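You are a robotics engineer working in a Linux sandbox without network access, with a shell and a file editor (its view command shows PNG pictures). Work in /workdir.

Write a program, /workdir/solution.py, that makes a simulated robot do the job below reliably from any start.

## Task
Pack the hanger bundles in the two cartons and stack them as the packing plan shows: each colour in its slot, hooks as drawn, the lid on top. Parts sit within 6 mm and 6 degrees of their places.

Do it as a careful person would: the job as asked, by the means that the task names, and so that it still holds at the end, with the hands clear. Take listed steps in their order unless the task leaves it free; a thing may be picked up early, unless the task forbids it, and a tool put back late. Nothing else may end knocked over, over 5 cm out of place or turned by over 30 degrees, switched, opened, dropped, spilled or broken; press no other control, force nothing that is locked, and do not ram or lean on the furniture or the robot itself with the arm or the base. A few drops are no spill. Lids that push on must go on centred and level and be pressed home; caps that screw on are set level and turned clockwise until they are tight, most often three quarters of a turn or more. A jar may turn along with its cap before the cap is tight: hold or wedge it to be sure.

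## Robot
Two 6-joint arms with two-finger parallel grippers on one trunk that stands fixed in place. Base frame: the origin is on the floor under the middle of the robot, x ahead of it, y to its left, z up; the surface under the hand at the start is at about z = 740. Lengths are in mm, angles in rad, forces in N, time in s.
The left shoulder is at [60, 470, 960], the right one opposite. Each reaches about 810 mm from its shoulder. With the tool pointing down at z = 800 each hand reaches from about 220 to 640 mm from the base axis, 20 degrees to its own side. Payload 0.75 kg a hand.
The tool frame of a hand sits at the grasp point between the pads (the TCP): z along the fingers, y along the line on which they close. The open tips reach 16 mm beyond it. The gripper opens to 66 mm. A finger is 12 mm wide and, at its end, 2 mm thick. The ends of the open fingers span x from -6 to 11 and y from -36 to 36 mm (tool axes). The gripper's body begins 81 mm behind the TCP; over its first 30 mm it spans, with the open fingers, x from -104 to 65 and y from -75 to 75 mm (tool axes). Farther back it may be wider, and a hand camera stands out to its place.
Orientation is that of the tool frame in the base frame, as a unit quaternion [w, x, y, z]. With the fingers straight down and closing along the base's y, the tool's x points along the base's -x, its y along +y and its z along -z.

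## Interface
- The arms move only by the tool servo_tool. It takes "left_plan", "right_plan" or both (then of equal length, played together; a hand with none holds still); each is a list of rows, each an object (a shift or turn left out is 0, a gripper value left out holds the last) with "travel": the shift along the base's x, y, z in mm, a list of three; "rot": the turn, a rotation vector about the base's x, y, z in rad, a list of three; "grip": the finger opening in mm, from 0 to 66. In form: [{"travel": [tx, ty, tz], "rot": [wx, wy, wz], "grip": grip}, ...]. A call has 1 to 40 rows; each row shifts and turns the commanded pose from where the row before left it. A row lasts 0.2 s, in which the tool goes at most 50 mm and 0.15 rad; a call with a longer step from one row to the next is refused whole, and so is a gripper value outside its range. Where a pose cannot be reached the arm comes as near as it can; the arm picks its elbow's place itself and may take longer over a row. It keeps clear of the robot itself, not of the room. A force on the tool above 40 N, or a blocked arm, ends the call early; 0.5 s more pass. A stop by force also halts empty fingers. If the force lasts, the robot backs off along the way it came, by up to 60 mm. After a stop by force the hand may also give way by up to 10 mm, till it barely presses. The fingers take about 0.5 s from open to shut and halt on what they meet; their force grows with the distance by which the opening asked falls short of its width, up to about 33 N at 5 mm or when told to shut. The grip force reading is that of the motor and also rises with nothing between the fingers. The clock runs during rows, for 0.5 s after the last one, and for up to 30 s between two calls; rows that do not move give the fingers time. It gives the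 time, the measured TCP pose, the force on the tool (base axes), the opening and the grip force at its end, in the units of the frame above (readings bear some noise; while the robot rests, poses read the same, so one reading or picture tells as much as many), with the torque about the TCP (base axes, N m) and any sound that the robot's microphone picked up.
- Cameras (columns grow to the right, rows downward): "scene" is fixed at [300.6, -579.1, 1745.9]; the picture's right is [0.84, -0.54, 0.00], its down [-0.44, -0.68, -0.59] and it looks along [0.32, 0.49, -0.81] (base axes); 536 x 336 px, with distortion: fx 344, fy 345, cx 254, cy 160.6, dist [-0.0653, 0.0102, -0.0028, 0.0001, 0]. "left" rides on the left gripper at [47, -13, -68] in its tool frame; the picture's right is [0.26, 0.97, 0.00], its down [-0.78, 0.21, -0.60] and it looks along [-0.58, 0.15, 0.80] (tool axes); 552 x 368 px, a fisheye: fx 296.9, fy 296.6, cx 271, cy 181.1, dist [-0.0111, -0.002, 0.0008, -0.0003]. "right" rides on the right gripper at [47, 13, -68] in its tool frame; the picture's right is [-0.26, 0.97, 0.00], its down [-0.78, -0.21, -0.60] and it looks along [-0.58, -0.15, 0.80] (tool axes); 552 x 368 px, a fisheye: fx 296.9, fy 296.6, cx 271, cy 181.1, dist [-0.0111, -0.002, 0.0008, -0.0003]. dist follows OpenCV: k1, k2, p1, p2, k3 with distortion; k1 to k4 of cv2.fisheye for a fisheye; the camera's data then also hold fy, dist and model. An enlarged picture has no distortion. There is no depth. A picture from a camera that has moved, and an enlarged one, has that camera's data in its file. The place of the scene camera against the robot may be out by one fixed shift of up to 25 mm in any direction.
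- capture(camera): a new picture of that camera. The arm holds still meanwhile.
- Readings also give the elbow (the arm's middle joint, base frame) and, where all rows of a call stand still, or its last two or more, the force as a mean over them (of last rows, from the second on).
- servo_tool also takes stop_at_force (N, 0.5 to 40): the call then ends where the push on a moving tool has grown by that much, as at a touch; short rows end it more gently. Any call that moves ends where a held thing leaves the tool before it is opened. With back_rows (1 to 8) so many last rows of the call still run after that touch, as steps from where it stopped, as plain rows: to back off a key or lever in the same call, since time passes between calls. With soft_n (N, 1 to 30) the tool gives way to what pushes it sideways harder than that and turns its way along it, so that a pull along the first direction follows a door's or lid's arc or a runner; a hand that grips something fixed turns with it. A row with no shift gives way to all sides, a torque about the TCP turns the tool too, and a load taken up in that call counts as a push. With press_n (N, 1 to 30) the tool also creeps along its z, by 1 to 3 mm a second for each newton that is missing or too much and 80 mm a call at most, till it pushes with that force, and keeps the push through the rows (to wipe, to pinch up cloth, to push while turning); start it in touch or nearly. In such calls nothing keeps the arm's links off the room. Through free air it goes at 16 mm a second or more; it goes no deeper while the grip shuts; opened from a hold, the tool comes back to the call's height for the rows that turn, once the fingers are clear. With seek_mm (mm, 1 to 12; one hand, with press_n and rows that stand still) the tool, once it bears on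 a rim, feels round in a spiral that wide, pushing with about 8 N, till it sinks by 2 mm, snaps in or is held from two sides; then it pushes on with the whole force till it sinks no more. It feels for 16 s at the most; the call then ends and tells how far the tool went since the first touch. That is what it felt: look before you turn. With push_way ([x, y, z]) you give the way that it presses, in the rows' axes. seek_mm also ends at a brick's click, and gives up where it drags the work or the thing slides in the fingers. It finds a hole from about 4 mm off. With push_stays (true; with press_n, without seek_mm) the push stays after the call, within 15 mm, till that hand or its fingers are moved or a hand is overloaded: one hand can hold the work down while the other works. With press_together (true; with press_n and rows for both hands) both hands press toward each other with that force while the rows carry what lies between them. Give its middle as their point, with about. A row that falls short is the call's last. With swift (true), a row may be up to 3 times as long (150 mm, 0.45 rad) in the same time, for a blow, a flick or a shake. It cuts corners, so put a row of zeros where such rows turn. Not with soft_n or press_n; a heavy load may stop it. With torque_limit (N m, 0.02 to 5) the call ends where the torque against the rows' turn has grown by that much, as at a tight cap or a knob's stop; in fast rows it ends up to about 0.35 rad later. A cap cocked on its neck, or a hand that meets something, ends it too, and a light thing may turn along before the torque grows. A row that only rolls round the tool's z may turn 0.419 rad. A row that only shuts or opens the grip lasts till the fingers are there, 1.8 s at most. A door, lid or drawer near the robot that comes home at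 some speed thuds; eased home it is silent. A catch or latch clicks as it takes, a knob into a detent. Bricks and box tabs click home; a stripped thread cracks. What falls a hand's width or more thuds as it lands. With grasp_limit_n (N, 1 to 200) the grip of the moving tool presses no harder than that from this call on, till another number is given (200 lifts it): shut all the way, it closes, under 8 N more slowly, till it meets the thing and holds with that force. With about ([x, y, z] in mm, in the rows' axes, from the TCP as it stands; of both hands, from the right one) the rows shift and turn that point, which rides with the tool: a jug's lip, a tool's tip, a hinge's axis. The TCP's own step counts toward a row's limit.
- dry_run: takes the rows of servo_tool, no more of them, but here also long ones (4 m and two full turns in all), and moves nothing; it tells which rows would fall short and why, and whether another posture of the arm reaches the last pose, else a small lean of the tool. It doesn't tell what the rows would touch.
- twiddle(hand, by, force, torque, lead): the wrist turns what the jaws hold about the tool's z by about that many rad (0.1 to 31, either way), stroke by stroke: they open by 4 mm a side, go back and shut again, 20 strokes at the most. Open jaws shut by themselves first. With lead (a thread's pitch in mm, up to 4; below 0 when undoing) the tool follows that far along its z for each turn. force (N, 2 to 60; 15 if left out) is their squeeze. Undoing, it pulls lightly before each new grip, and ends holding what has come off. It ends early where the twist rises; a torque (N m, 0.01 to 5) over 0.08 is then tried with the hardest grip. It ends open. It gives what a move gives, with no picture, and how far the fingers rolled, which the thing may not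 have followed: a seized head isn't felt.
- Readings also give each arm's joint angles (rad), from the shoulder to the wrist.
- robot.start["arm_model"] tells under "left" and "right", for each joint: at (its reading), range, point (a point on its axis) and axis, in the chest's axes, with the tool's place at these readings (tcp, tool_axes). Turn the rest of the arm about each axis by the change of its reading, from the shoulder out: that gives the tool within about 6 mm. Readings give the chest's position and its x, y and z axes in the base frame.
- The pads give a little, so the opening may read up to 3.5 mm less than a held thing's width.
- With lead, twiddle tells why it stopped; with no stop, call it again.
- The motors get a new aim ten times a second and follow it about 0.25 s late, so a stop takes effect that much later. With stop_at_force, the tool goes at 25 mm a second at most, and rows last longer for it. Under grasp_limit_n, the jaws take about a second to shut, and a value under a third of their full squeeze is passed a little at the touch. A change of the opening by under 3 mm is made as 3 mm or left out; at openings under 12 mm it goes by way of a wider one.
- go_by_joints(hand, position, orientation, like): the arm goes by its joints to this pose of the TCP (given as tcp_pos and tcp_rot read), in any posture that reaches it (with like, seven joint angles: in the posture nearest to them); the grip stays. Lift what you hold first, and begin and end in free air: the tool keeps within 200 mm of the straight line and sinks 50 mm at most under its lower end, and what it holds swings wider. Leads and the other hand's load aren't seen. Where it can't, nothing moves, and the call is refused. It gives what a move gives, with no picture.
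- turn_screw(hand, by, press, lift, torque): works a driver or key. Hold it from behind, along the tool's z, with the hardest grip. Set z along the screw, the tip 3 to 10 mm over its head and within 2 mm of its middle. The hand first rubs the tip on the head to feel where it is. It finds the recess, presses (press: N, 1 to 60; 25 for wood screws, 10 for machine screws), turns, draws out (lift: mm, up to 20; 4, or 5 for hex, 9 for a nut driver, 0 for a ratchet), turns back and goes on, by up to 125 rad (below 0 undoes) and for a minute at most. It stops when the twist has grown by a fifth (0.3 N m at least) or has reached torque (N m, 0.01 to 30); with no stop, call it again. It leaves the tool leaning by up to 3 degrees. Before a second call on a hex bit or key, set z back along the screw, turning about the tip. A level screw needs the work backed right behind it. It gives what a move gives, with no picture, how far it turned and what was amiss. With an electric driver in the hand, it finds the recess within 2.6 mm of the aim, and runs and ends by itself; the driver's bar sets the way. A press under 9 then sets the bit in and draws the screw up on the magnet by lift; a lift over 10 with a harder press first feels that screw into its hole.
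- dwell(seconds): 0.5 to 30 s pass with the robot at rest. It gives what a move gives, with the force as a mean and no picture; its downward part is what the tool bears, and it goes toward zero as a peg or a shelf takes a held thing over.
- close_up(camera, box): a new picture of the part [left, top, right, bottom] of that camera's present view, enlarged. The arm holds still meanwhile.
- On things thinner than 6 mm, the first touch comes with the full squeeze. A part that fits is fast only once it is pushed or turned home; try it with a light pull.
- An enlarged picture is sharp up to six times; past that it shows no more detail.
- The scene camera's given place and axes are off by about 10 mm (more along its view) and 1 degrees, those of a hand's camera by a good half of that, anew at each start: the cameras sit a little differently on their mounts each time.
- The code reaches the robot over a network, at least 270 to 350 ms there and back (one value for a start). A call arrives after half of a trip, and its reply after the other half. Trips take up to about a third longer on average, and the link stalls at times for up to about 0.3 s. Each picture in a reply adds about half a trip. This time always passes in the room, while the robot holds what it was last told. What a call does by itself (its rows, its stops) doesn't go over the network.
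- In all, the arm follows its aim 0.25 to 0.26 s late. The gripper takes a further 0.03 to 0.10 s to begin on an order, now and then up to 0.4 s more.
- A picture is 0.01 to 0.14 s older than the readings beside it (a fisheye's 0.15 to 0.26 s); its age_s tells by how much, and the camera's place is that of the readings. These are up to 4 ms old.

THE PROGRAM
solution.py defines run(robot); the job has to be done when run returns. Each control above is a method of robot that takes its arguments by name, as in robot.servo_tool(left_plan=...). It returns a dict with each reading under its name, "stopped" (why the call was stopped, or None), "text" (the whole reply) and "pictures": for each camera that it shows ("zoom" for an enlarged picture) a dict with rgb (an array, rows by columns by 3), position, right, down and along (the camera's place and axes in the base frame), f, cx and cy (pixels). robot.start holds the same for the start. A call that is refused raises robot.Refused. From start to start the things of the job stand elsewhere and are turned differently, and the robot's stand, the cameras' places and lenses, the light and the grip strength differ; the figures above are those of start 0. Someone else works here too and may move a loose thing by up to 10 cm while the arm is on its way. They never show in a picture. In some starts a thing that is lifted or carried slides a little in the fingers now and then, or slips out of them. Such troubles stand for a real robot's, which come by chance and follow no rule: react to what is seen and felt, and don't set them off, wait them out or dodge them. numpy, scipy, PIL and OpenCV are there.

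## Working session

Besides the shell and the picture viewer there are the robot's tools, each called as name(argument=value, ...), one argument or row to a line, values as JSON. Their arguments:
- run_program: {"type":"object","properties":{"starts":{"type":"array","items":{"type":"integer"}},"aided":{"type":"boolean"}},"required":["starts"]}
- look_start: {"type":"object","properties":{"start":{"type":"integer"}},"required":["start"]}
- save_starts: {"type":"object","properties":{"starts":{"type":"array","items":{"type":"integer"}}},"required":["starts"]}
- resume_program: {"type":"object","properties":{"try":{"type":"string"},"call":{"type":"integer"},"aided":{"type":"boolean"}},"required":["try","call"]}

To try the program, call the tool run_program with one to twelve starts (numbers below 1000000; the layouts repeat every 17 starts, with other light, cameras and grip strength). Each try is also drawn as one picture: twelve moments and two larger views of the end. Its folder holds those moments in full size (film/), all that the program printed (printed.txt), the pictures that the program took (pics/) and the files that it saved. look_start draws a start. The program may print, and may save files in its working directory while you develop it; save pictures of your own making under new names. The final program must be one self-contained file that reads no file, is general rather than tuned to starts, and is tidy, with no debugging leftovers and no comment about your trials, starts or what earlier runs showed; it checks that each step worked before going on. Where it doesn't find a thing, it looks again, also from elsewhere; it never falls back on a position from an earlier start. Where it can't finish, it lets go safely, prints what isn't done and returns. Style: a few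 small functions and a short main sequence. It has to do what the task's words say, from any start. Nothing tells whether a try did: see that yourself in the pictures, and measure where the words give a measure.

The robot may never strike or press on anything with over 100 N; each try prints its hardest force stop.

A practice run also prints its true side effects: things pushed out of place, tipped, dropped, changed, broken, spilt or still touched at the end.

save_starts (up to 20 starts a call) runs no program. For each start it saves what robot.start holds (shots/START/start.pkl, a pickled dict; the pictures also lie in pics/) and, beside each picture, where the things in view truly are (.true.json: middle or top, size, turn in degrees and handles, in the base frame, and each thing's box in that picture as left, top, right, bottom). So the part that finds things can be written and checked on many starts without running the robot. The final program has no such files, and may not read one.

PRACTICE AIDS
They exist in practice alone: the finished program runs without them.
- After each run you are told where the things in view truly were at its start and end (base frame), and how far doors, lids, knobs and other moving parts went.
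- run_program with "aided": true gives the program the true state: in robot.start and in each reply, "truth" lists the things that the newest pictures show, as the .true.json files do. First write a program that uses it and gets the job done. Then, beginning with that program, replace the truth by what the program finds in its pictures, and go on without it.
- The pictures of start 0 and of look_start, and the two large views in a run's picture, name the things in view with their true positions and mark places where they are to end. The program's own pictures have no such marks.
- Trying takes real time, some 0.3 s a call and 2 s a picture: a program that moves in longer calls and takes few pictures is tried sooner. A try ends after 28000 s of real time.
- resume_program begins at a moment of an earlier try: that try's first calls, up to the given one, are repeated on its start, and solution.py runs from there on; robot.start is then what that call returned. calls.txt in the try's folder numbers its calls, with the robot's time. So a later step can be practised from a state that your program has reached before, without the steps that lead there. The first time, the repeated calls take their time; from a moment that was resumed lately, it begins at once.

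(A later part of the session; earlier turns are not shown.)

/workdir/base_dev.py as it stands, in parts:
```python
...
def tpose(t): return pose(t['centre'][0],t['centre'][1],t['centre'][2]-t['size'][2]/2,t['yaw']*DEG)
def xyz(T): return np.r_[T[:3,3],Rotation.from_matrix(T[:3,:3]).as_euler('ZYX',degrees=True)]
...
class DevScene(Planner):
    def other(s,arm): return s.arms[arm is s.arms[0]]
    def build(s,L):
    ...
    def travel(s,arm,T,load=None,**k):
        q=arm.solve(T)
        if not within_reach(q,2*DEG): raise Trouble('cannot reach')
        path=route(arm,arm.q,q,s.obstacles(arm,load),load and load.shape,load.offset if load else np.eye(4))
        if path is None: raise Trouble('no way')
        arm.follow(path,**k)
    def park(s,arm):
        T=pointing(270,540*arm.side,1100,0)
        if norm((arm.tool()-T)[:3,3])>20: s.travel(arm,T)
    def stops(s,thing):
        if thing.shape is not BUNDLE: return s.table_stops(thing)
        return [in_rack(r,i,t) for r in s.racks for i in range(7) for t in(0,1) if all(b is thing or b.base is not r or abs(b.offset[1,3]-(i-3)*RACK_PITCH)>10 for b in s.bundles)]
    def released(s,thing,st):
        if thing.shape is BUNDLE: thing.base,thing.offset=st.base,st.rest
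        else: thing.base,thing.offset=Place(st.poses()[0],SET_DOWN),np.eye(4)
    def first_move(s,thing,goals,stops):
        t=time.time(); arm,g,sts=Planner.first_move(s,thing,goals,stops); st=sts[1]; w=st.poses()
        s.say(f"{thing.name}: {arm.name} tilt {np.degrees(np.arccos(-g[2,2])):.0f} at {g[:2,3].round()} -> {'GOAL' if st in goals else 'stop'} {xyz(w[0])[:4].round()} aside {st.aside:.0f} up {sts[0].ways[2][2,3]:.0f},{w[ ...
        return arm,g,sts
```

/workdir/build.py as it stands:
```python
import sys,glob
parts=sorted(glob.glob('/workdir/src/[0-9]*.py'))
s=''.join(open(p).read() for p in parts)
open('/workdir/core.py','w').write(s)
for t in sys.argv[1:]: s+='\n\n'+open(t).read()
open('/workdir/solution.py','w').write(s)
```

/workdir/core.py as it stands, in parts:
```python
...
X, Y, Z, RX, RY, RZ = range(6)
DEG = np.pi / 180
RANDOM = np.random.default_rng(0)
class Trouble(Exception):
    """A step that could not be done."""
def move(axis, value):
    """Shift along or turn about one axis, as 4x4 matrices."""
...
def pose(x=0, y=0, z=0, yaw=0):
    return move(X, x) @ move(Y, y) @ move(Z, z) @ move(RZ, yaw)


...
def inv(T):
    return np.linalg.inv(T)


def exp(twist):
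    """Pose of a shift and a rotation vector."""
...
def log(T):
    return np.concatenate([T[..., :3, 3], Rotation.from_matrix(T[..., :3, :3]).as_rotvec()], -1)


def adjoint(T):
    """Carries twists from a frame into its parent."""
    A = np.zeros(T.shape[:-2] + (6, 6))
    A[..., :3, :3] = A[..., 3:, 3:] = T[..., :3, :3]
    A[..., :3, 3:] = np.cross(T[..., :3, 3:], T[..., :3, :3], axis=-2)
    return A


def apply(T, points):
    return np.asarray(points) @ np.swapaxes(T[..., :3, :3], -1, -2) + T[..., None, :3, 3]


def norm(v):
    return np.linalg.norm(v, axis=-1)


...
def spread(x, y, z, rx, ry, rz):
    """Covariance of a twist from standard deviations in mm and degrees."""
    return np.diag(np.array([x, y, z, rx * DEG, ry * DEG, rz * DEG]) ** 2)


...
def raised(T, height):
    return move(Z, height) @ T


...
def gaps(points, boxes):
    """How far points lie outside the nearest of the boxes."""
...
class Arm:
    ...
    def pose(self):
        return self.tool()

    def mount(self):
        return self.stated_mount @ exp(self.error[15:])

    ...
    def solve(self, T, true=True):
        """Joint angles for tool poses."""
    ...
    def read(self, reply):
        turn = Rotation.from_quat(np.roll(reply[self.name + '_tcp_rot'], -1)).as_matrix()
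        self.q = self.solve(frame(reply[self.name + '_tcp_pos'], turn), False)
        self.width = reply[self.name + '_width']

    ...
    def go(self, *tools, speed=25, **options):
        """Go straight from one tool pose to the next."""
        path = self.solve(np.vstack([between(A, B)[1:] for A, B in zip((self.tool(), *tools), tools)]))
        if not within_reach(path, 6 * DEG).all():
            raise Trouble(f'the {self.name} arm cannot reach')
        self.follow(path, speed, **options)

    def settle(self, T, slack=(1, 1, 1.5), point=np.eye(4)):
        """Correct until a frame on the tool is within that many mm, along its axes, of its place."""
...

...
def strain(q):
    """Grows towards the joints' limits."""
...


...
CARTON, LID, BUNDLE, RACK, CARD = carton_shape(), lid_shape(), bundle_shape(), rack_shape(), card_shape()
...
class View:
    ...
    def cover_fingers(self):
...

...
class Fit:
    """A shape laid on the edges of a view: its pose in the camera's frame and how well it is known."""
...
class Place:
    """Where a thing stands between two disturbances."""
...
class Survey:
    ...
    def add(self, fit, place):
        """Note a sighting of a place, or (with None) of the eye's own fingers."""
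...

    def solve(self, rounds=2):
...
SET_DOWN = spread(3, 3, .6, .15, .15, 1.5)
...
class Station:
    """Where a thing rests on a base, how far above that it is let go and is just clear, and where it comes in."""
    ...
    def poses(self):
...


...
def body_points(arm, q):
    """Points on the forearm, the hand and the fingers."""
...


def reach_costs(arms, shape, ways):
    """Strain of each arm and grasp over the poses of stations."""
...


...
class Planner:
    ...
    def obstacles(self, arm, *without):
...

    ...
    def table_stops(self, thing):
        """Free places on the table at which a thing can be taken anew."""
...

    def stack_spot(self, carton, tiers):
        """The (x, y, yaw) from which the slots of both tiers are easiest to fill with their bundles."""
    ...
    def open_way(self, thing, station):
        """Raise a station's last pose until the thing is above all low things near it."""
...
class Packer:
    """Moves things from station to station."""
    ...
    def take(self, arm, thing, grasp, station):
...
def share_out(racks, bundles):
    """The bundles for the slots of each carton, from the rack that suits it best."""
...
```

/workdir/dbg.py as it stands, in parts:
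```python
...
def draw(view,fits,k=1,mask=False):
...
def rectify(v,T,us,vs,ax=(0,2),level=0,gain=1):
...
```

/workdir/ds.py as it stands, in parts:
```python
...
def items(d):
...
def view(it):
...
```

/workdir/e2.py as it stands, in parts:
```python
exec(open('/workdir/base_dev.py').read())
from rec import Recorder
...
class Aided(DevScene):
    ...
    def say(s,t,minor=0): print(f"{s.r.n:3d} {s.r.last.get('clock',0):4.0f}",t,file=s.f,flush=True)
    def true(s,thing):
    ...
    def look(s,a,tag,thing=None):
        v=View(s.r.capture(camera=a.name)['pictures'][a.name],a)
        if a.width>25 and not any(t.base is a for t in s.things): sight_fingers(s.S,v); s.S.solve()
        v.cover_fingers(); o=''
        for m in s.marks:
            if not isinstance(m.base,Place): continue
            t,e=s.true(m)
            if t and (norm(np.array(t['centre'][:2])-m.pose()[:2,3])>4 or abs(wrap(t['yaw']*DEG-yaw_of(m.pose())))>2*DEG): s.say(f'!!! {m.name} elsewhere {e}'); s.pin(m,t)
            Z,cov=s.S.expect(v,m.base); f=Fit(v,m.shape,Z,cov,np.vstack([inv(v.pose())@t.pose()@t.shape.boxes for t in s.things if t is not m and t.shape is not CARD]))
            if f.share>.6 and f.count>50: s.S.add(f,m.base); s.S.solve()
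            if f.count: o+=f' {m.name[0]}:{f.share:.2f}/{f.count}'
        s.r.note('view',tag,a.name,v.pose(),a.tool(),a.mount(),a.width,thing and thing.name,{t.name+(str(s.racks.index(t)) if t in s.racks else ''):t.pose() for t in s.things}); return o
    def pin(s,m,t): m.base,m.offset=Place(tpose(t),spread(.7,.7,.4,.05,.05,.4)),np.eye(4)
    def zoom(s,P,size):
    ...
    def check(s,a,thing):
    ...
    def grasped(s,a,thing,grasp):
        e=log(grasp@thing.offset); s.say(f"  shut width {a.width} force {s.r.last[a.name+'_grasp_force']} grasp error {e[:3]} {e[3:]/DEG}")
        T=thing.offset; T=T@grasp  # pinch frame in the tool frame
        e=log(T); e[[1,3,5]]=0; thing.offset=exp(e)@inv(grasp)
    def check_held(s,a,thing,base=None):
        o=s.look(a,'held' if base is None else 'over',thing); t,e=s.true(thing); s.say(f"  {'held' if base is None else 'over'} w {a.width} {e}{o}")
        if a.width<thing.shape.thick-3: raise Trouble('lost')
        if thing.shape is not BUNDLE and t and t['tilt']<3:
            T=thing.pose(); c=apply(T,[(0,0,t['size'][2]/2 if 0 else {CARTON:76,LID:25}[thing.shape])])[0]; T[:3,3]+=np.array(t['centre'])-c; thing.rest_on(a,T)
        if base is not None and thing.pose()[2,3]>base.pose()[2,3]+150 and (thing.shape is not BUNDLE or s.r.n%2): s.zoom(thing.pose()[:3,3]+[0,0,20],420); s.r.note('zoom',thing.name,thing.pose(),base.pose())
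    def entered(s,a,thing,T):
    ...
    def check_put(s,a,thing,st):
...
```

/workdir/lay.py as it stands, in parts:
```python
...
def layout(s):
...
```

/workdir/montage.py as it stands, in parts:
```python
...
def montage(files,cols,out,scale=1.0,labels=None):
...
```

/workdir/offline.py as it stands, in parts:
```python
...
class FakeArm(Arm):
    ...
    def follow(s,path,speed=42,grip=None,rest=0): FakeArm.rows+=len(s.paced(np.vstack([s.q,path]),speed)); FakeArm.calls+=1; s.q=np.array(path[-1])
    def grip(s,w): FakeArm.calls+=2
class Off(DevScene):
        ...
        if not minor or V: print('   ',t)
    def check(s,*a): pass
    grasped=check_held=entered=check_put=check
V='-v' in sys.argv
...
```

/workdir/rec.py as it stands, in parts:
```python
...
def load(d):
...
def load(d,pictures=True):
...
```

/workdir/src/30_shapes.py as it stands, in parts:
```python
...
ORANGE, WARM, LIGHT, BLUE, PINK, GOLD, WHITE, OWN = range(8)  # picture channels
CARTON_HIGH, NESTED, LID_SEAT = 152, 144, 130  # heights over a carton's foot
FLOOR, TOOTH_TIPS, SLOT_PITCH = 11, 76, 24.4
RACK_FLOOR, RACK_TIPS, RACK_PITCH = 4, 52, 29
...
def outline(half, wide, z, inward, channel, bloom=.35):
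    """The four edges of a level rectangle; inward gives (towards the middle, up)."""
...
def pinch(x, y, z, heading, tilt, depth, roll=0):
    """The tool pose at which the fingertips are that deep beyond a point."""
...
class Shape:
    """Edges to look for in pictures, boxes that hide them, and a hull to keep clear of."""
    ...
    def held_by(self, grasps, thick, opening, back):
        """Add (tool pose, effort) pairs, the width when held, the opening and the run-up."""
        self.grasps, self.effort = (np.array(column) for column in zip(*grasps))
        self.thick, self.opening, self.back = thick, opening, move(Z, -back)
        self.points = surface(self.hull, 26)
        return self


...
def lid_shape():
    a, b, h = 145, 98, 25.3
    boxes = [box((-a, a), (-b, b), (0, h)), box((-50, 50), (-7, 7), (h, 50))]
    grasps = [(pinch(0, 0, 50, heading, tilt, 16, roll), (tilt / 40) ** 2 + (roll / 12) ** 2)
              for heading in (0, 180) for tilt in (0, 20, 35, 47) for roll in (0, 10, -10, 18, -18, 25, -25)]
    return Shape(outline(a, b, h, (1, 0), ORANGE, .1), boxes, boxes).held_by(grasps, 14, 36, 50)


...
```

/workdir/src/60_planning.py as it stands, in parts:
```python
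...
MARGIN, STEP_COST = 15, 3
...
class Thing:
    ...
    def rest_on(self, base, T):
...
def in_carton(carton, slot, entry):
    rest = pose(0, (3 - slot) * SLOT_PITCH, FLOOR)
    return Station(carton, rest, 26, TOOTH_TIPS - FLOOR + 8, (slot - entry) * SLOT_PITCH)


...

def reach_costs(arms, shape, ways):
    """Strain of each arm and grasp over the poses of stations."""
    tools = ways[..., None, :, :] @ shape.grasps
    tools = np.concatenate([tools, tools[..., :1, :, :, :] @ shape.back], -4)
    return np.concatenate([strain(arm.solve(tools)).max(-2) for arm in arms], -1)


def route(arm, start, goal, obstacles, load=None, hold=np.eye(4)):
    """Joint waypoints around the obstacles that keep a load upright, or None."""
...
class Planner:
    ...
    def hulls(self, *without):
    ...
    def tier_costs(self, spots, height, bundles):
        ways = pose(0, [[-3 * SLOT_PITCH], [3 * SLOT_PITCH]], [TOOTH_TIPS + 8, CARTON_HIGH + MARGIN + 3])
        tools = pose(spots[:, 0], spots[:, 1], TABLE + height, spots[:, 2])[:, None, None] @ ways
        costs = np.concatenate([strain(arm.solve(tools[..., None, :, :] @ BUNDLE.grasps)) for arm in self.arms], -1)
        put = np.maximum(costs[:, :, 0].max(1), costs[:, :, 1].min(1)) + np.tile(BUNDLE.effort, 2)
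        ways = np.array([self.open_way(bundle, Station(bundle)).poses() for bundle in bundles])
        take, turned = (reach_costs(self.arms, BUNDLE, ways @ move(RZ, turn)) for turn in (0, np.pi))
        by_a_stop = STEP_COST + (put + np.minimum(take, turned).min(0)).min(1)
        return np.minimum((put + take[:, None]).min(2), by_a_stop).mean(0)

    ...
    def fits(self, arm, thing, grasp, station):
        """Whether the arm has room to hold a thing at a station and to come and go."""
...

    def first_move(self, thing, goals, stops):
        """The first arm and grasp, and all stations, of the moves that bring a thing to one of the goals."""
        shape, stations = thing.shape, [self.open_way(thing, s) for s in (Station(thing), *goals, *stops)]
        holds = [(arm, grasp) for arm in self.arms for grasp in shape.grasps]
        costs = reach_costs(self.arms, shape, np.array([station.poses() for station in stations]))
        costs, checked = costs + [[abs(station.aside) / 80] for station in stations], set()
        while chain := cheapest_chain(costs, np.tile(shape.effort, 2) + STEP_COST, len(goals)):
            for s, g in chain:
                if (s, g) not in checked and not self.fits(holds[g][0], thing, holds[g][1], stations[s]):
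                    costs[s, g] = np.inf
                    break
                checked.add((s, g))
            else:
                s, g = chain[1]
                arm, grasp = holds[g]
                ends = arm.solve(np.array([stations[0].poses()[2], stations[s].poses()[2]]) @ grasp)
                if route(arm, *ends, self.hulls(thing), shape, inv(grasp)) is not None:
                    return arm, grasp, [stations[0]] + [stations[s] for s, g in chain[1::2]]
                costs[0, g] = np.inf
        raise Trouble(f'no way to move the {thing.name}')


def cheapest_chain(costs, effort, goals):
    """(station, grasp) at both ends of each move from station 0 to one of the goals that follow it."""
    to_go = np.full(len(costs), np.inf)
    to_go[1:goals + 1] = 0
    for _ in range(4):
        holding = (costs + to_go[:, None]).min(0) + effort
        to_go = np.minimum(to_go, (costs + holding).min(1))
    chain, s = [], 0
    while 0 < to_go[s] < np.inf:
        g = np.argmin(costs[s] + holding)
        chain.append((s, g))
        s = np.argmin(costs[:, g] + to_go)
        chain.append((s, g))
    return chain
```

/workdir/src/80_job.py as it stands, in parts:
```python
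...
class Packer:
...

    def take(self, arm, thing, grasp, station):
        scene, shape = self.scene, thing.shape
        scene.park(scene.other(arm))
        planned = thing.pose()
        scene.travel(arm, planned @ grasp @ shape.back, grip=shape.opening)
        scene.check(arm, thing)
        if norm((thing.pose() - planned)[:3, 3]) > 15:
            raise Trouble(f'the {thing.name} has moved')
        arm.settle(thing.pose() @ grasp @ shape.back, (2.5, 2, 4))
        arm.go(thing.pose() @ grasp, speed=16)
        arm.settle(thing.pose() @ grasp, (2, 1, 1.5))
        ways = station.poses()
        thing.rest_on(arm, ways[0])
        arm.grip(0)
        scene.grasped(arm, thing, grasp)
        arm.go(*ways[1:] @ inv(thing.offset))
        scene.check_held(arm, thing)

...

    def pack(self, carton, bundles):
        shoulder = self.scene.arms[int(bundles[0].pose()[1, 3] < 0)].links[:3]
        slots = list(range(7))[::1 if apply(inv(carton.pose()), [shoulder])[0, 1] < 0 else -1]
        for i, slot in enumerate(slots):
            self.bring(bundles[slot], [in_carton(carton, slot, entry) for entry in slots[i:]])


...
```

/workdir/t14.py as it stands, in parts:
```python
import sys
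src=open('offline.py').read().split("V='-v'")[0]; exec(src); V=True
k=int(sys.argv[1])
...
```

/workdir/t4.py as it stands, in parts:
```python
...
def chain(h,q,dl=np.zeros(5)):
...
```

View /workdir/v/m.png

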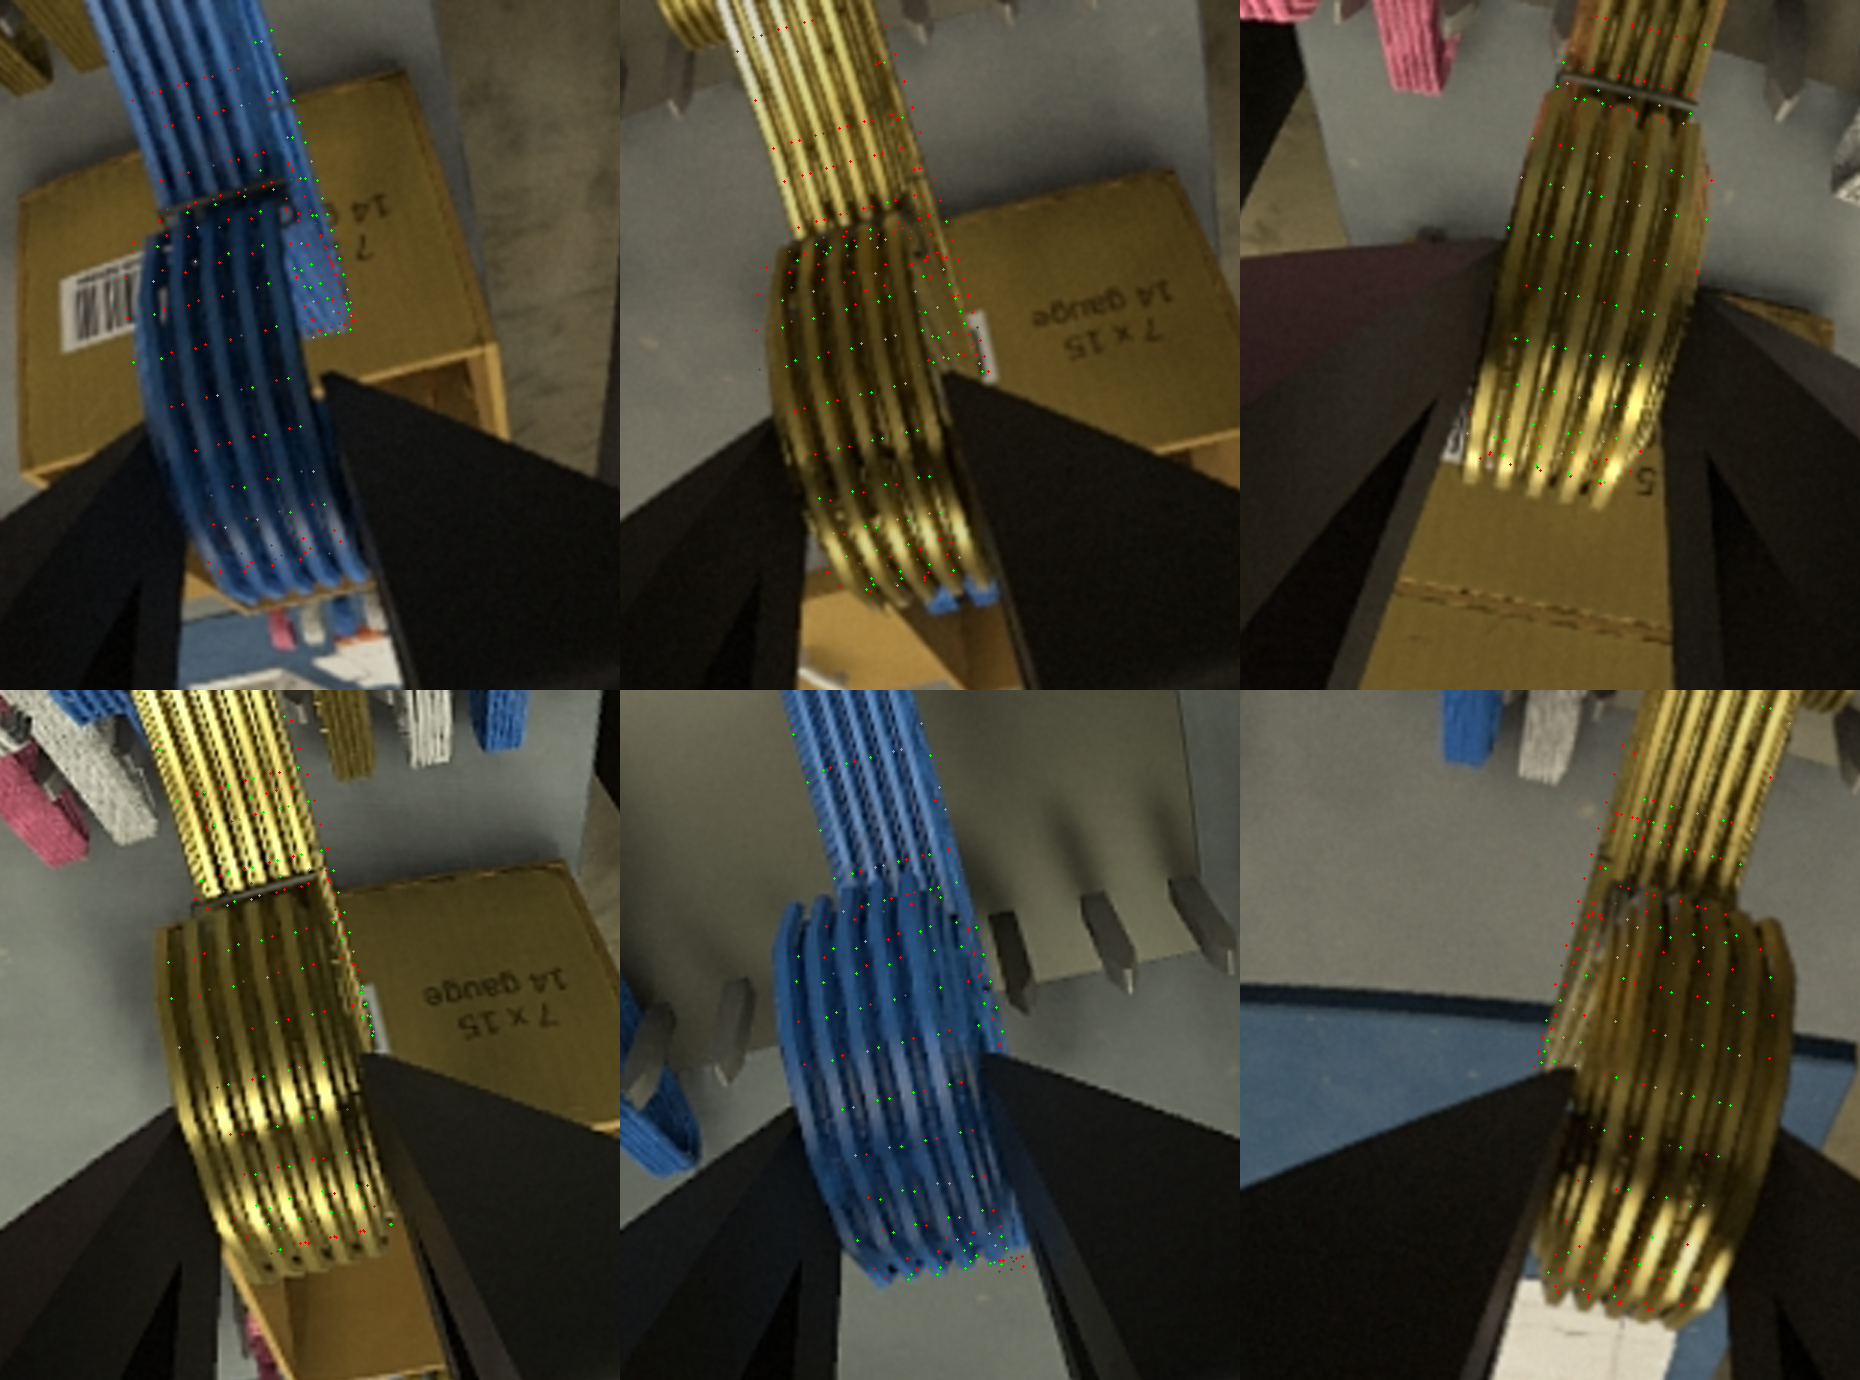

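```bash
cd /workdir && export OMP_NUM_THREADS=1 && cat > e4.py <<'E'
exec(open('/workdir/e2.py').read().split('def run(')[0])
def run(robot):
    s=Aided(robot); L,R=s.arms; b=[t for t in s.bundles if t.name=='blue R0'][0]
    g=BUNDLE.grasps[np.argmin(reach_costs([R],BUNDLE,s.open_way(b,Station(b)).poses()[None])[0]+BUNDLE.effort)]
    Packer(s).take(R,b,g,s.open_way(b,Station(b)))
    T=min((pose(380,-130,990,y)@inv(b.offset) for y in (0,np.pi)),key=lambda T:strain(R.solve(T))); s.travel(R,T,b,rest=2); s.look(R,'held',b)
    for D,z in ((250,65),(130,95)):
        n=2000; P=apply(b.pose(),[(0,0,z)])[0]
        C=pose(*P)@move(RX,-np.pi/2)@move(RY,RANDOM.normal(0,.12,n))@move(RX,RANDOM.normal(0,.12,n))@move(Z,D)@move(RX,np.pi)@move(RZ,RANDOM.uniform(-np.pi,np.pi,n))@move(RX,-10*DEG)
        q=L.solve(C@inv(L.mount())); c=strain(q)+40*(1-abs(C[:,1,3]-P[1])/D)
        for i in np.argsort(c)[:50]:
            if gaps(np.vstack(body_points(L,q[i])),s.obstacles(L)).min()>15: break
        s.travel(L,C[i]@inv(L.mount()),rest=2); s.look(L,'side',b); s.r.close_up(camera='left',box=[170,30,370,230])
E
python3 build.py e4.py
```

```text
(no output)
```

run_program(
  starts=[4],
  aided=true,
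)

```text
start 4: the program ran to its end; ended at 90 s after 46 calls; force stops 0; side effects: order bundle is still touched; picture: runs/013_start4/film.png
truly, at the start (base frame, mm): yellow banded carton middle [584.0, 103.0, 816.0], turned -2.0 degrees; green banded carton middle [753.0, -178.0, 816.0], turned -77.0 degrees; carton lid middle [703.0, 407.0, 765.0], turned -82.0 degrees; gold hanger bundle middle [430.0, -251.0, 808.0], turned -83.0 degrees; gold hanger bundle middle [417.0, 370.0, 808.0], turned -94.0 degrees; white hanger bundle middle [517.0, -241.0, 808.0], turned -83.0 degrees; white hanger bundle middle [504.0, 363.0, 808.0], turned 86.0 degrees; pink hanger bundle middle [359.0, 374.0, 808.0], turned -94.0 degrees; blue hanger bundle middle [373.0, -258.0, 808.0], turned -83.0 degrees; blue hanger bundle middle [488.0, -244.0, 808.0], turned -83.0 degrees; white hanger bundle middle [446.0, 367.0, 808.0], turned -94.0 degrees; pink hanger bundle middle [545.0, -238.0, 808.0], turned -83.0 degrees; pink hanger bundle middle [533.0, 361.0, 808.0], turned -94.0 degrees; gold hanger bundle middle [388.0, 372.0, 808.0], turned 86.0 degrees; gold hanger bundle middle [459.0, -248.0, 808.0], turned 97.0 degrees; blue hanger bundle middle [475.0, 365.0, 808.0], turned -94.0 degrees
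truly, at the end (base frame, mm): yellow banded carton middle [584.0, 103.0, 816.0], turned -2.0 degrees; green banded carton middle [753.0, -178.0, 816.0], turned -77.0 degrees; carton lid middle [703.0, 407.0, 765.0], turned -82.0 degrees; gold hanger bundle middle [430.0, -251.0, 808.0], turned -83.0 degrees; gold hanger bundle middle [417.0, 370.0, 808.0], turned -94.0 degrees; white hanger bundle middle [517.0, -241.0, 808.0], turned -83.0 degrees; white hanger bundle middle [504.0, 363.0, 808.0], turned 86.0 degrees; pink hanger bundle middle [359.0, 374.0, 808.0], turned -94.0 degrees; blue hanger bundle middle [381.0, -130.0, 1054.0], turned 180.0 degrees; blue hanger bundle middle [488.0, -244.0, 808.0], turned -83.0 degrees; white hanger bundle middle [446.0, 367.0, 808.0], turned -94.0 degrees; pink hanger bundle middle [545.0, -238.0, 808.0], turned -83.0 degrees; pink hanger bundle middle [533.0, 361.0, 808.0], turned -94.0 degrees; gold hanger bundle middle [388.0, 372.0, 808.0], turned 86.0 degrees; gold hanger bundle middle [459.0, -248.0, 808.0], turned 97.0 degrees; blue hanger bundle middle [475.0, 365.0, 808.0], turned -94.0 degrees
```

```bash
cd /workdir && export OMP_NUM_THREADS=1 && cat > t19.py <<'E'
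from t17 import *
I=[it for it in items('runs/013_start4') if it['tag']=='side']; ims=[]
for it,us,vs in zip(I,(np.arange(-140,140,.25),np.arange(-45,45,.125)),(np.arange(135,-5,-.25),np.arange(132,55,-.125))):
    v=view(it); T=it['poses'][it['thing']]; c=apply(inv(T),[v.pose()[:3,3]])[0]; print(c)
    P=np.zeros((len(vs),len(us),3)); P[...,0]=us; P[...,2]=vs[:,None]; P[...,1]=6.8*np.sign(c[1])
    im=rectify(v,T,us,vs,level=6.8*np.sign(c[1]),gain=1.4); ims.append(im)
h=max(i.shape[0] for i in ims); cv2.imwrite('v/m.png',np.hstack([np.pad(i,((0,h-i.shape[0]),(0,0),(0,0))) for i in ims]))
E
python3 t19.py
```

```text
[   3.12 -251.22   69.01]
[   0.88 -129.84   94.18]
```

View /workdir/v/m.png

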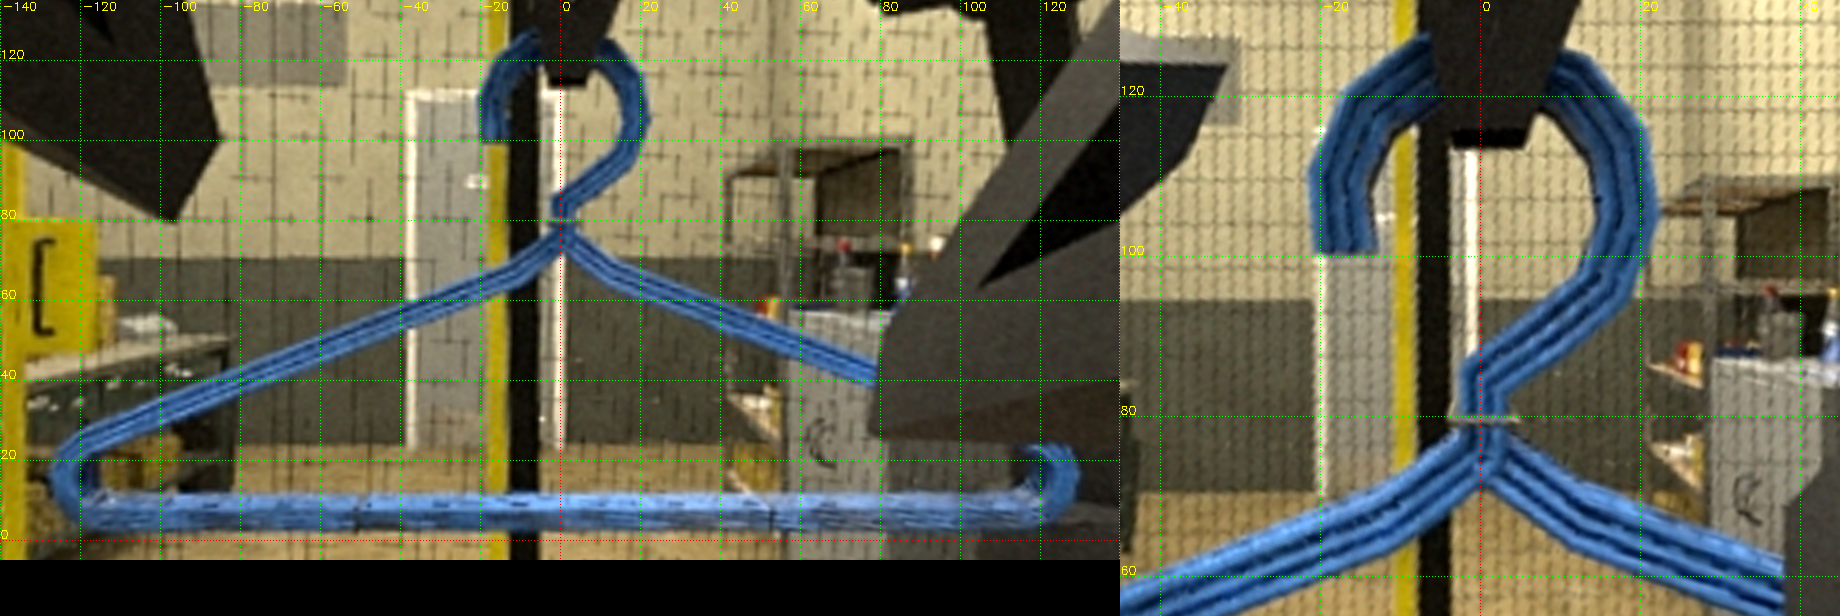

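```bash
cd /workdir && export OMP_NUM_THREADS=1
python3 - <<'E'
p='src/30_shapes.py'; s=open(p).read()
s=s.replace("FLOOR, TOOTH_TIPS, SLOT_PITCH = 11, 76, 24.4","FLOOR, TOOTH_TIPS, SLOT_PITCH = 13, 66, 24.4")
s=s.replace('''        self.grasps, self.effort = (np.array(column) for column in zip(*grasps))
''','''        self.grasps, self.effort = (np.array(column) for column in zip(*grasps))
        self.holds = self.grasps
''')
s=s.replace('''    grasps = [(pinch(0, 0, 50, heading, tilt, 16, roll), (tilt / 40) ** 2 + (roll / 12) ** 2)
              for heading in (0, 180) for tilt in (0, 20, 35, 47) for roll in (0, 10, -10, 18, -18, 25, -25)]
    return Shape(outline(a, b, h, (1, 0), ORANGE, .1), boxes, boxes).held_by(grasps, 14, 36, 50)
''','''    rolls = (0, 10, -10, 18, -18, 25, -25)
    grasps = [(pinch(0, 0, 50, heading, tilt, 16, roll), (tilt / 40) ** 2 + (roll / 12) ** 2)
              for heading in (0, 180) for tilt in (0, 20, 35, 47) for roll in rolls]
    shape = Shape(outline(a, b, h, (1, 0), ORANGE, .1), boxes, boxes).held_by(grasps, 14, 36, 50)
    shape.holds = shape.grasps[::len(rolls)].repeat(len(rolls), 0)  # the handle squares up with the pads
    return shape
''')
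open(p,'w').write(s)

p='src/60_planning.py'; s=open(p).read()
s=s.replace("TOOTH_TIPS - FLOOR + 8,","TOOTH_TIPS - FLOOR + 7,")
s=s.replace('''def reach_costs(arms, shape, ways):
    """Strain of each arm and grasp over the poses of stations."""
    tools = ways[..., None, :, :] @ shape.grasps
    tools = np.concatenate([tools, tools[..., :1, :, :, :] @ shape.back], -4)
''','''def reach_costs(arms, shape, ways, grasps):
    """Strain of each arm and grasp over the poses of stations."""
    tools = ways[..., None, :, :] @ grasps
    tools = np.concatenate([tools, tools[..., :1, :, :, :] @ shape.back], -4)
''')
s=s.replace("reach_costs(self.arms, BUNDLE, ways @ move(RZ, turn))","reach_costs(self.arms, BUNDLE, ways @ move(RZ, turn), BUNDLE.grasps)")
a=s.index("    def first_move"); b=s.index("def cheapest_chain")
s=s[:a]+'''    def first_move(self, thing, goals, stops):
        """The first arm, grasp and hold, and all stations, of the moves that bring a thing to one of the goals."""
        shape, stations = thing.shape, [self.open_way(thing, s) for s in (Station(thing), *goals, *stops)]
        options = [(arm, *pair) for arm in self.arms for pair in zip(shape.grasps, shape.holds)]
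        ways = np.array([station.poses() for station in stations])
        costs = reach_costs(self.arms, shape, ways, shape.holds) + [[abs(station.aside) / 80] for station in stations]
        costs[0], checked = reach_costs(self.arms, shape, ways[0], shape.grasps), set()
        costs[1:len(goals) + 1, [not np.allclose(grasp, hold) for _, grasp, hold in options]] = np.inf
        while chain := cheapest_chain(costs, np.tile(shape.effort, 2) + STEP_COST, len(goals)):
            for s, g in chain:
                arm, grasp, hold = options[g]
                if (s, g) not in checked and not self.fits(arm, thing, hold if s else grasp, stations[s]):
                    costs[s, g] = np.inf
                    break
                checked.add((s, g))
            else:
                (s, g), (arm, grasp, hold) = chain[1], options[chain[1][1]]
                ends = arm.solve(ways[[0, s], 2] @ [grasp, hold])
                if route(arm, *ends, self.hulls(thing), shape, inv(hold)) is not None:
                    return arm, grasp, hold, [stations[0]] + [stations[s] for s, g in chain[1::2]]
                costs[0, g] = np.inf
        raise Trouble(f'no way to move the {thing.name}')


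'''+s[b:]
open(p,'w').write(s)

p='src/80_job.py'; s=open(p).read()
a=s.index("    def take("); b=s.index("    def pack(")
s=s[:a]+'''    def take(self, arm, thing, grasp, hold, station):
        scene, shape = self.scene, thing.shape
        scene.park(scene.other(arm))
        planned = thing.pose()
        scene.travel(arm, planned @ grasp @ shape.back, grip=shape.opening)
        scene.check(arm, thing)
        if norm((thing.pose() - planned)[:3, 3]) > 15:
            raise Trouble(f'the {thing.name} has moved')
        arm.settle(thing.pose() @ grasp @ shape.back, (2.5, 2, 4))
        arm.go(thing.pose() @ grasp, speed=16)
        arm.settle(thing.pose() @ grasp, (2, 1, 1.5))
        start, tools = thing.pose(), station.poses() @ grasp
        arm.grip(0)
        if abs(arm.width - shape.thick) > shape.thick / 5 + 1:
            raise Trouble(f'the {thing.name} was missed')
        off = log(inv(arm.tool()) @ start @ grasp) * [1, 0, 1, 0, 1, 0]
        thing.base, thing.offset = arm, exp(off) @ inv(hold)
        scene.grasped(arm, thing, grasp)
        arm.go(tools[1], raised(tools[2], 130 * abs(log(inv(grasp) @ hold)[3])))
        scene.check_held(arm, thing)

    def put(self, arm, thing, station):
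        scene = self.scene

        def tool(way, aside=0):
            return station.poses()[way] @ move(Y, aside) @ inv(thing.offset)

        scene.travel(arm, tool(2), thing)
        scene.check_held(arm, thing, station.base)
        arm.settle(tool(2), (2, 3, 5), thing.offset)
        for aside in (0, 0, 2.2, -2.2):
            arm.go(tool(1, aside), speed=20)
            scene.check_held(arm, thing, station.base)
            arm.settle(tool(1, aside), (1.5, .8, 2.5), thing.offset)
            if self.lower(arm, thing, tool(1, aside), tool(0, aside)):
                break
        else:
            raise Trouble(f'the {thing.name} does not go in')
        arm.grip(thing.shape.thick + (7 if thing.shape is BUNDLE else 20))
        scene.released(thing, station)
        arm.go(arm.tool() @ thing.shape.back)
        scene.check_put(arm, thing, station)

    def lower(self, arm, thing, hover, rest):
        """Go down in stages; False where the thing stands on something."""
        depth = (hover - rest)[2, 3]
        for down in (19, depth) if depth > 24 else (depth,):
            target = raised(hover, -down)
            arm.go(target, speed=10)
            self.scene.entered(arm, thing, target)
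            if ((arm.tool() - target) @ thing.offset)[2, 3] > 5.5:
                return False
        return True

    def bring(self, thing, goals):
        later = []
        for _ in range(8):
            arm, grasp, hold, (start, station, *later) = self.scene.first_move(thing, goals, later[:-1] + self.scene.stops(thing))
            try:
                self.take(arm, thing, grasp, hold, start)
                self.put(arm, thing, station)
            except Trouble as trouble:
                self.scene.recover(arm, thing, trouble)
                continue
            if station in goals:
                return
        raise Trouble(f'the {thing.name} is not in its place')

'''+s[b:]
open(p,'w').write(s)

p='base_dev.py'; s=open(p).read()
s=s.replace("arm,g,sts=Planner","arm,g,h,sts=Planner").replace("return arm,g,sts","return arm,g,h,sts").replace("at {g[:2,3].round()}","roll {log(inv(g)@h)[3]/DEG:.0f} at {g[:2,3].round()}")
open(p,'w').write(s)
p='offline.py'; s=open(p).read()
s=s.replace("def grip(s,w): FakeArm.calls+=2","def grip(s,w): FakeArm.calls+=2; s.width=s.thick")
s=s.replace("    def check(s,*a): pass\n    grasped=check_held=entered=check_put=check","    def check(s,a,t,*k): a.thick=t.shape.thick\n    grasped=check_held=entered=check_put=check\n    def recover(s,a,t,e): raise e")
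open(p,'w').write(s)

p='e2.py'; s=open(p).read()
s=s.replace("        T=thing.offset; T=T@grasp  # pinch frame in the tool frame\n        e=log(T); e[[1,3,5]]=0; thing.offset=exp(e)@inv(grasp)\n","        s.look(a,'shut',thing)\n")
s=s.replace("        if thing.shape is not BUNDLE and t and t['tilt']<3:\n","""        if thing.shape is not BUNDLE and t:
            Z=inv(a.mount())@thing.offset; A=adjoint(inv(thing.offset)); v=s.v
            f=Fit(v,thing.shape,Z,A@spread(2,1,2,2.5,2.5,1.5)@A.T); s.say(f'    in hand {f.share:.2f}/{f.count} {log(inv(Z)@f.pose)/[1,1,1,DEG,DEG,DEG]}')
            if f.share>.6 and f.count>30: thing.offset=a.mount()@f.pose; s.say('    now '+s.true(thing)[1])
        if 0:
""")
s=s.replace("v.cover_fingers(); o=''","v.cover_fingers(); o=''; s.v=v")
s=s.replace("if not isinstance(m.base,Place): continue","if not isinstance(m.base,Place) or 0: continue")
s=s.replace("def run(robot):","""    def recover(s,a,thing,e):
        s.say(f'!!! RECOVER {e} width {a.width}')
        if thing.base is a and abs(a.width-thing.shape.thick)<2.5 and 'left the tool' not in str(e): raise e
        s.look(a,'lost',thing); a.grip(thing.shape.opening); s.r.dwell(seconds=1.5)
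        t=s.true(thing)[0]; a.go(raised(a.tool(),40)); s.look(a,'lost',thing); s.r.capture(camera='scene')
        T=thing.pose(); L=[t for t in s.r.last['truth'] if thing.name.split()[0] in t['name'] and all(norm(np.array(t['centre'][:2])-o.pose()[:2,3])>8 for o in s.things if o is not thing and o.shape is thing.shape)]
        s.say(f'!!! believed {xyz(T)} lies {[(t["centre"],t["yaw"],t["tilt"],t["foot_top_z"]) for t in L]}')
        if not L: raise e
        t=L[0]; s.zoom(t['centre'],450)
        if t['tilt']>8: raise e
        if thing.shape is BUNDLE: thing.rest_on(min(s.racks,key=lambda r:norm(r.pose()[:2,3]-t['centre'][:2])),tpose(t))
        else: s.pin(thing,t)
def run(robot):""")
open(p,'w').write(s)
E
python3 build.py e2.py; time python3 offline.py 0 4 6 7 9 13 | grep -v "^    \(blue\|gold\|white\|pink\)" | cut -c1-150
```

```text
0
    yellow: left tilt 0 roll 0 at [-136.    3.] -> GOAL [394.  56. 740. -90.] aside 0 up 20,20 (0.4s)
    green: right tilt 32 roll 0 at [-136.   31.] -> stop [ 706. -286.  740.   96.] aside 0 up 20,20 (0.4s)
    green: right tilt 45 roll 0 at [136.  29.] -> stop [ 794. -251.  740.  152.] aside 0 up 20,20 (0.4s)
    green: right tilt 45 roll 0 at [76. 90.] -> GOAL [394.  56. 884. -90.] aside 0 up 20,28 (0.6s)
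  FAILED no way to move the lid
4
    yellow: left tilt 0 roll 0 at [-136.    3.] -> GOAL [406.  52. 740. -90.] aside 0 up 20,20 (0.5s)
    green: right tilt 45 roll 0 at [136. -29.] -> GOAL [406.  52. 884. -90.] aside 0 up 20,28 (0.9s)
  FAILED no way to move the lid
6
    yellow: left tilt 0 roll 0 at [-136.    3.] -> GOAL [406. 100. 740. -95.] aside 0 up 20,20 (0.6s)
    green: right tilt 45 roll 0 at [-136.  -29.] -> stop [ 680. -247.  740.  -86.] aside 0 up 20,20 (0.4s)
    green: right tilt 32 roll -0 at [136.  11.] -> GOAL [406. 100. 884. -95.] aside 0 up 20,28 (0.4s)
  FAILED no way to move the lid
7
    yellow: right tilt 32 roll 0 at [-136.   11.] -> stop [ 603. -164.  740.  -54.] aside 0 up 20,20 (0.3s)
    yellow: right tilt 32 roll -0 at [136.  11.] -> GOAL [ 629. -229.  740. -170.] aside 0 up 20,72 (0.3s)
    green: right tilt 0 roll 0 at [136.   3.] -> GOAL [ 629. -229.  884. -170.] aside 0 up 20,28 (0.2s)
  FAILED no way to move the lid
9
    yellow: right tilt 18 roll -0 at [136.  -8.] -> GOAL [406. -15. 740. -89.] aside 0 up 20,88 (0.4s)
    green: right tilt 18 roll 0 at [ -8. -90.] -> GOAL [406. -15. 884. -89.] aside 0 up 20,28 (0.4s)
  FAILED no way to move the lid
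13
    yellow: right tilt 18 roll -0 at [136.  -8.] -> GOAL [381.   4. 740. -90.] aside 0 up 20,20 (0.4s)
    green: right tilt 32 roll 0 at [-136.   31.] -> stop [ 701. -300.  740.  110.] aside 0 up 20,20 (0.3s)
    green: right tilt 32 roll 0 at [136. -11.] -> stop [ 728. -379.  740.  177.] aside 0 up 20,20 (0.3s)
    green: right tilt 0 roll 0 at [136.  -3.] -> GOAL [381.   4. 884. -90.] aside 0 up 20,28 (0.4s)
    lid: left tilt 35 roll 0 at [3. 0.] -> GOAL [ 381.    4. 1014.  -90.] aside 0 up 20,42 (0.8s)
  ok 15s rows 1325 calls 227
real	1m16.647s
user	1m15.692s
sys	0m0.581s
```

```bash
cd /workdir && export OMP_NUM_THREADS=1 && cat > t14.py <<'E'
import sys; K=int(sys.argv[1]); sys.argv=sys.argv[:1]
exec(open('offline.py').read().split("V='-v'")[0]); V=0
class R: start=pickle.load(open(f'shots/{K}/start.pkl','rb'))
s=Off([FakeArm(R,h) for h in('left','right')]); s.build(layout(K))
lo,up=share_out(s.racks,s.bundles); spot=s.stack_spot(s.yellow,(lo,up))
s.yellow.base=Place(pose(*spot[:2],740,spot[2]),SET_DOWN); s.green.base,s.green.offset=s.yellow,pose(z=144); s.things=s.things[:6]
print(spot,s.table,xyz(s.lid.pose()))
st=s.table_stops(s.lid); W=np.array([s.open_way(s.lid,x).poses() for x in st]); C=reach_costs(s.arms,LID,W,LID.holds); n=len(LID.holds)
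for w,c in zip(W,C):
    if np.isfinite(c[:n]).any(): print(xyz(w[0])[:4],np.where(np.isfinite(c[:n:7]))[0])
c0=reach_costs(s.arms,LID,s.open_way(s.lid,Station(s.lid)).poses(),LID.grasps)[:n].reshape(-1,7); print(len(st),c0)
E
python3 t14.py 4
```

```text
[408.1  50.5  -1.6] [[ 326.3 -388. ]
 [1090.8  642. ]] [703. 407. 740. -82.   0.   0.]
160 [[inf inf inf 2.1 inf 0.3 inf]
 [inf inf inf 0.7 inf 0.1 inf]
 [inf inf inf 0.7 inf 0.2 inf]
 [inf inf inf 1.2 inf 0.4 inf]
 [inf inf inf inf 1.8 inf 0.3]
 [inf inf inf inf inf inf 1.8]
 [inf inf inf inf inf inf inf]
 [inf inf inf inf inf inf inf]]
```

```bash
cd /workdir && export OMP_NUM_THREADS=1 && python3 - <<'E'
p='src/60_planning.py'; s=open(p).read()
s=s.replace("        costs[1:len(goals) + 1, [not np.allclose(grasp, hold) for _, grasp, hold in options]] = np.inf\n","")
open(p,'w').write(s)
E
python3 build.py e2.py; cat > t20.py <<'E'
from t17 import *
ims=[]
for d in ('14','3','4'):
  for it in items('runs/011_start'+d):
    if it['tag'] in('held','over') and it['thing']=='lid':
        v=view(it); T=it['poses']['lid']; off=inv(it['eye'].tool())@T; g=inv(off)
        h=LID.holds[np.argmin([norm(log(inv(x)@g)*[0,0,0,1,1,1]) for x in LID.grasps])]; off=inv(h); A=adjoint(pose(z=42))
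        Z=inv(it['eye'].mount())@off; f=Fit(v,LID,Z,A@spread(2,1,2,5,2.5,1.5)@A.T); t=[t for t in it['truth'] if 'lid' in t['name']][0]
        P=v.pose()@f.pose; print(d,it['tag'],f'{f.share:.2f}/{f.count}',tw(log(pose(z=-42)@inv(Z)@f.pose@pose(z=42))),'tilt',round(np.degrees(np.arccos(P[2,2])),1),t['tilt'],apply(P,[(0,0,25)])[0]-t['centre'],np.sqrt(np.diag(np.linalg.inv(f.weight+f.prior)))/[1,1,1,DEG,DEG,DEG]); ims.append(draw(v,[f],1))
montage(ims[:9],3,'v/m.png',1)
E
python3 t20.py
```

```text
14 held 0.73/16 [ 0.25 -0.05  0.05 -8.17 -0.41 -0.31] tilt 1.9 1 [-0.25  0.29 -1.12] [1.84 1.01 1.25 0.72 0.49 1.27]
14 over 0.82/18 [ 0.33 -0.1  -0.08 -8.12 -0.53 -0.59] tilt 2.2 1 [ 0.64 -0.01 -0.22] [1.83 0.97 1.25 0.66 0.49 1.11]
14 over 0.77/17 [ 0.34 -0.11 -0.16 -7.94 -0.59 -0.64] tilt 1.6 1 [ 0.18 -0.83 -0.57] [1.83 1.   1.23 0.7  0.48 1.21]
3 held 1.00/30 [ 0.03  0.    0.68  0.   -0.38  0.16] tilt 0.4 0 [-0.21 -0.98 -0.41] [1.6  0.74 0.18 0.34 0.26 0.55]
3 over 1.00/30 [-0.15  0.04  1.11  0.15 -0.22  0.02] tilt 0.1 0 [-0.05 -0.    1.77] [1.58 0.74 0.17 0.34 0.25 0.53]
3 over 1.00/30 [-0.38  0.07  1.11  0.15 -0.24 -0.02] tilt 0.3 0 [0.02 0.1  1.23] [1.59 0.74 0.17 0.34 0.25 0.53]
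4 held 0.81/22 [-0.13 -0.01 -1.9  -4.64  0.92 -0.11] tilt 11.9 12 [-0.54 -1.73 -0.72] [1.64 0.7  0.22 0.4  0.28 0.59]
4 over 0.77/20 [ 0.41 -0.05 -1.45 -2.82  1.39 -0.78] tilt 15.4 16 [ 0.47 -1.88  0.11] [1.66 0.71 0.26 0.4  0.29 0.64]
4 over 0.30/8 [-0.48  0.04 -1.49 -0.81  5.87 -0.02] tilt 16.5 17 [-0.92 -2.13  0.31] [1.81 0.74 0.42 0.43 0.42 1.46]
```

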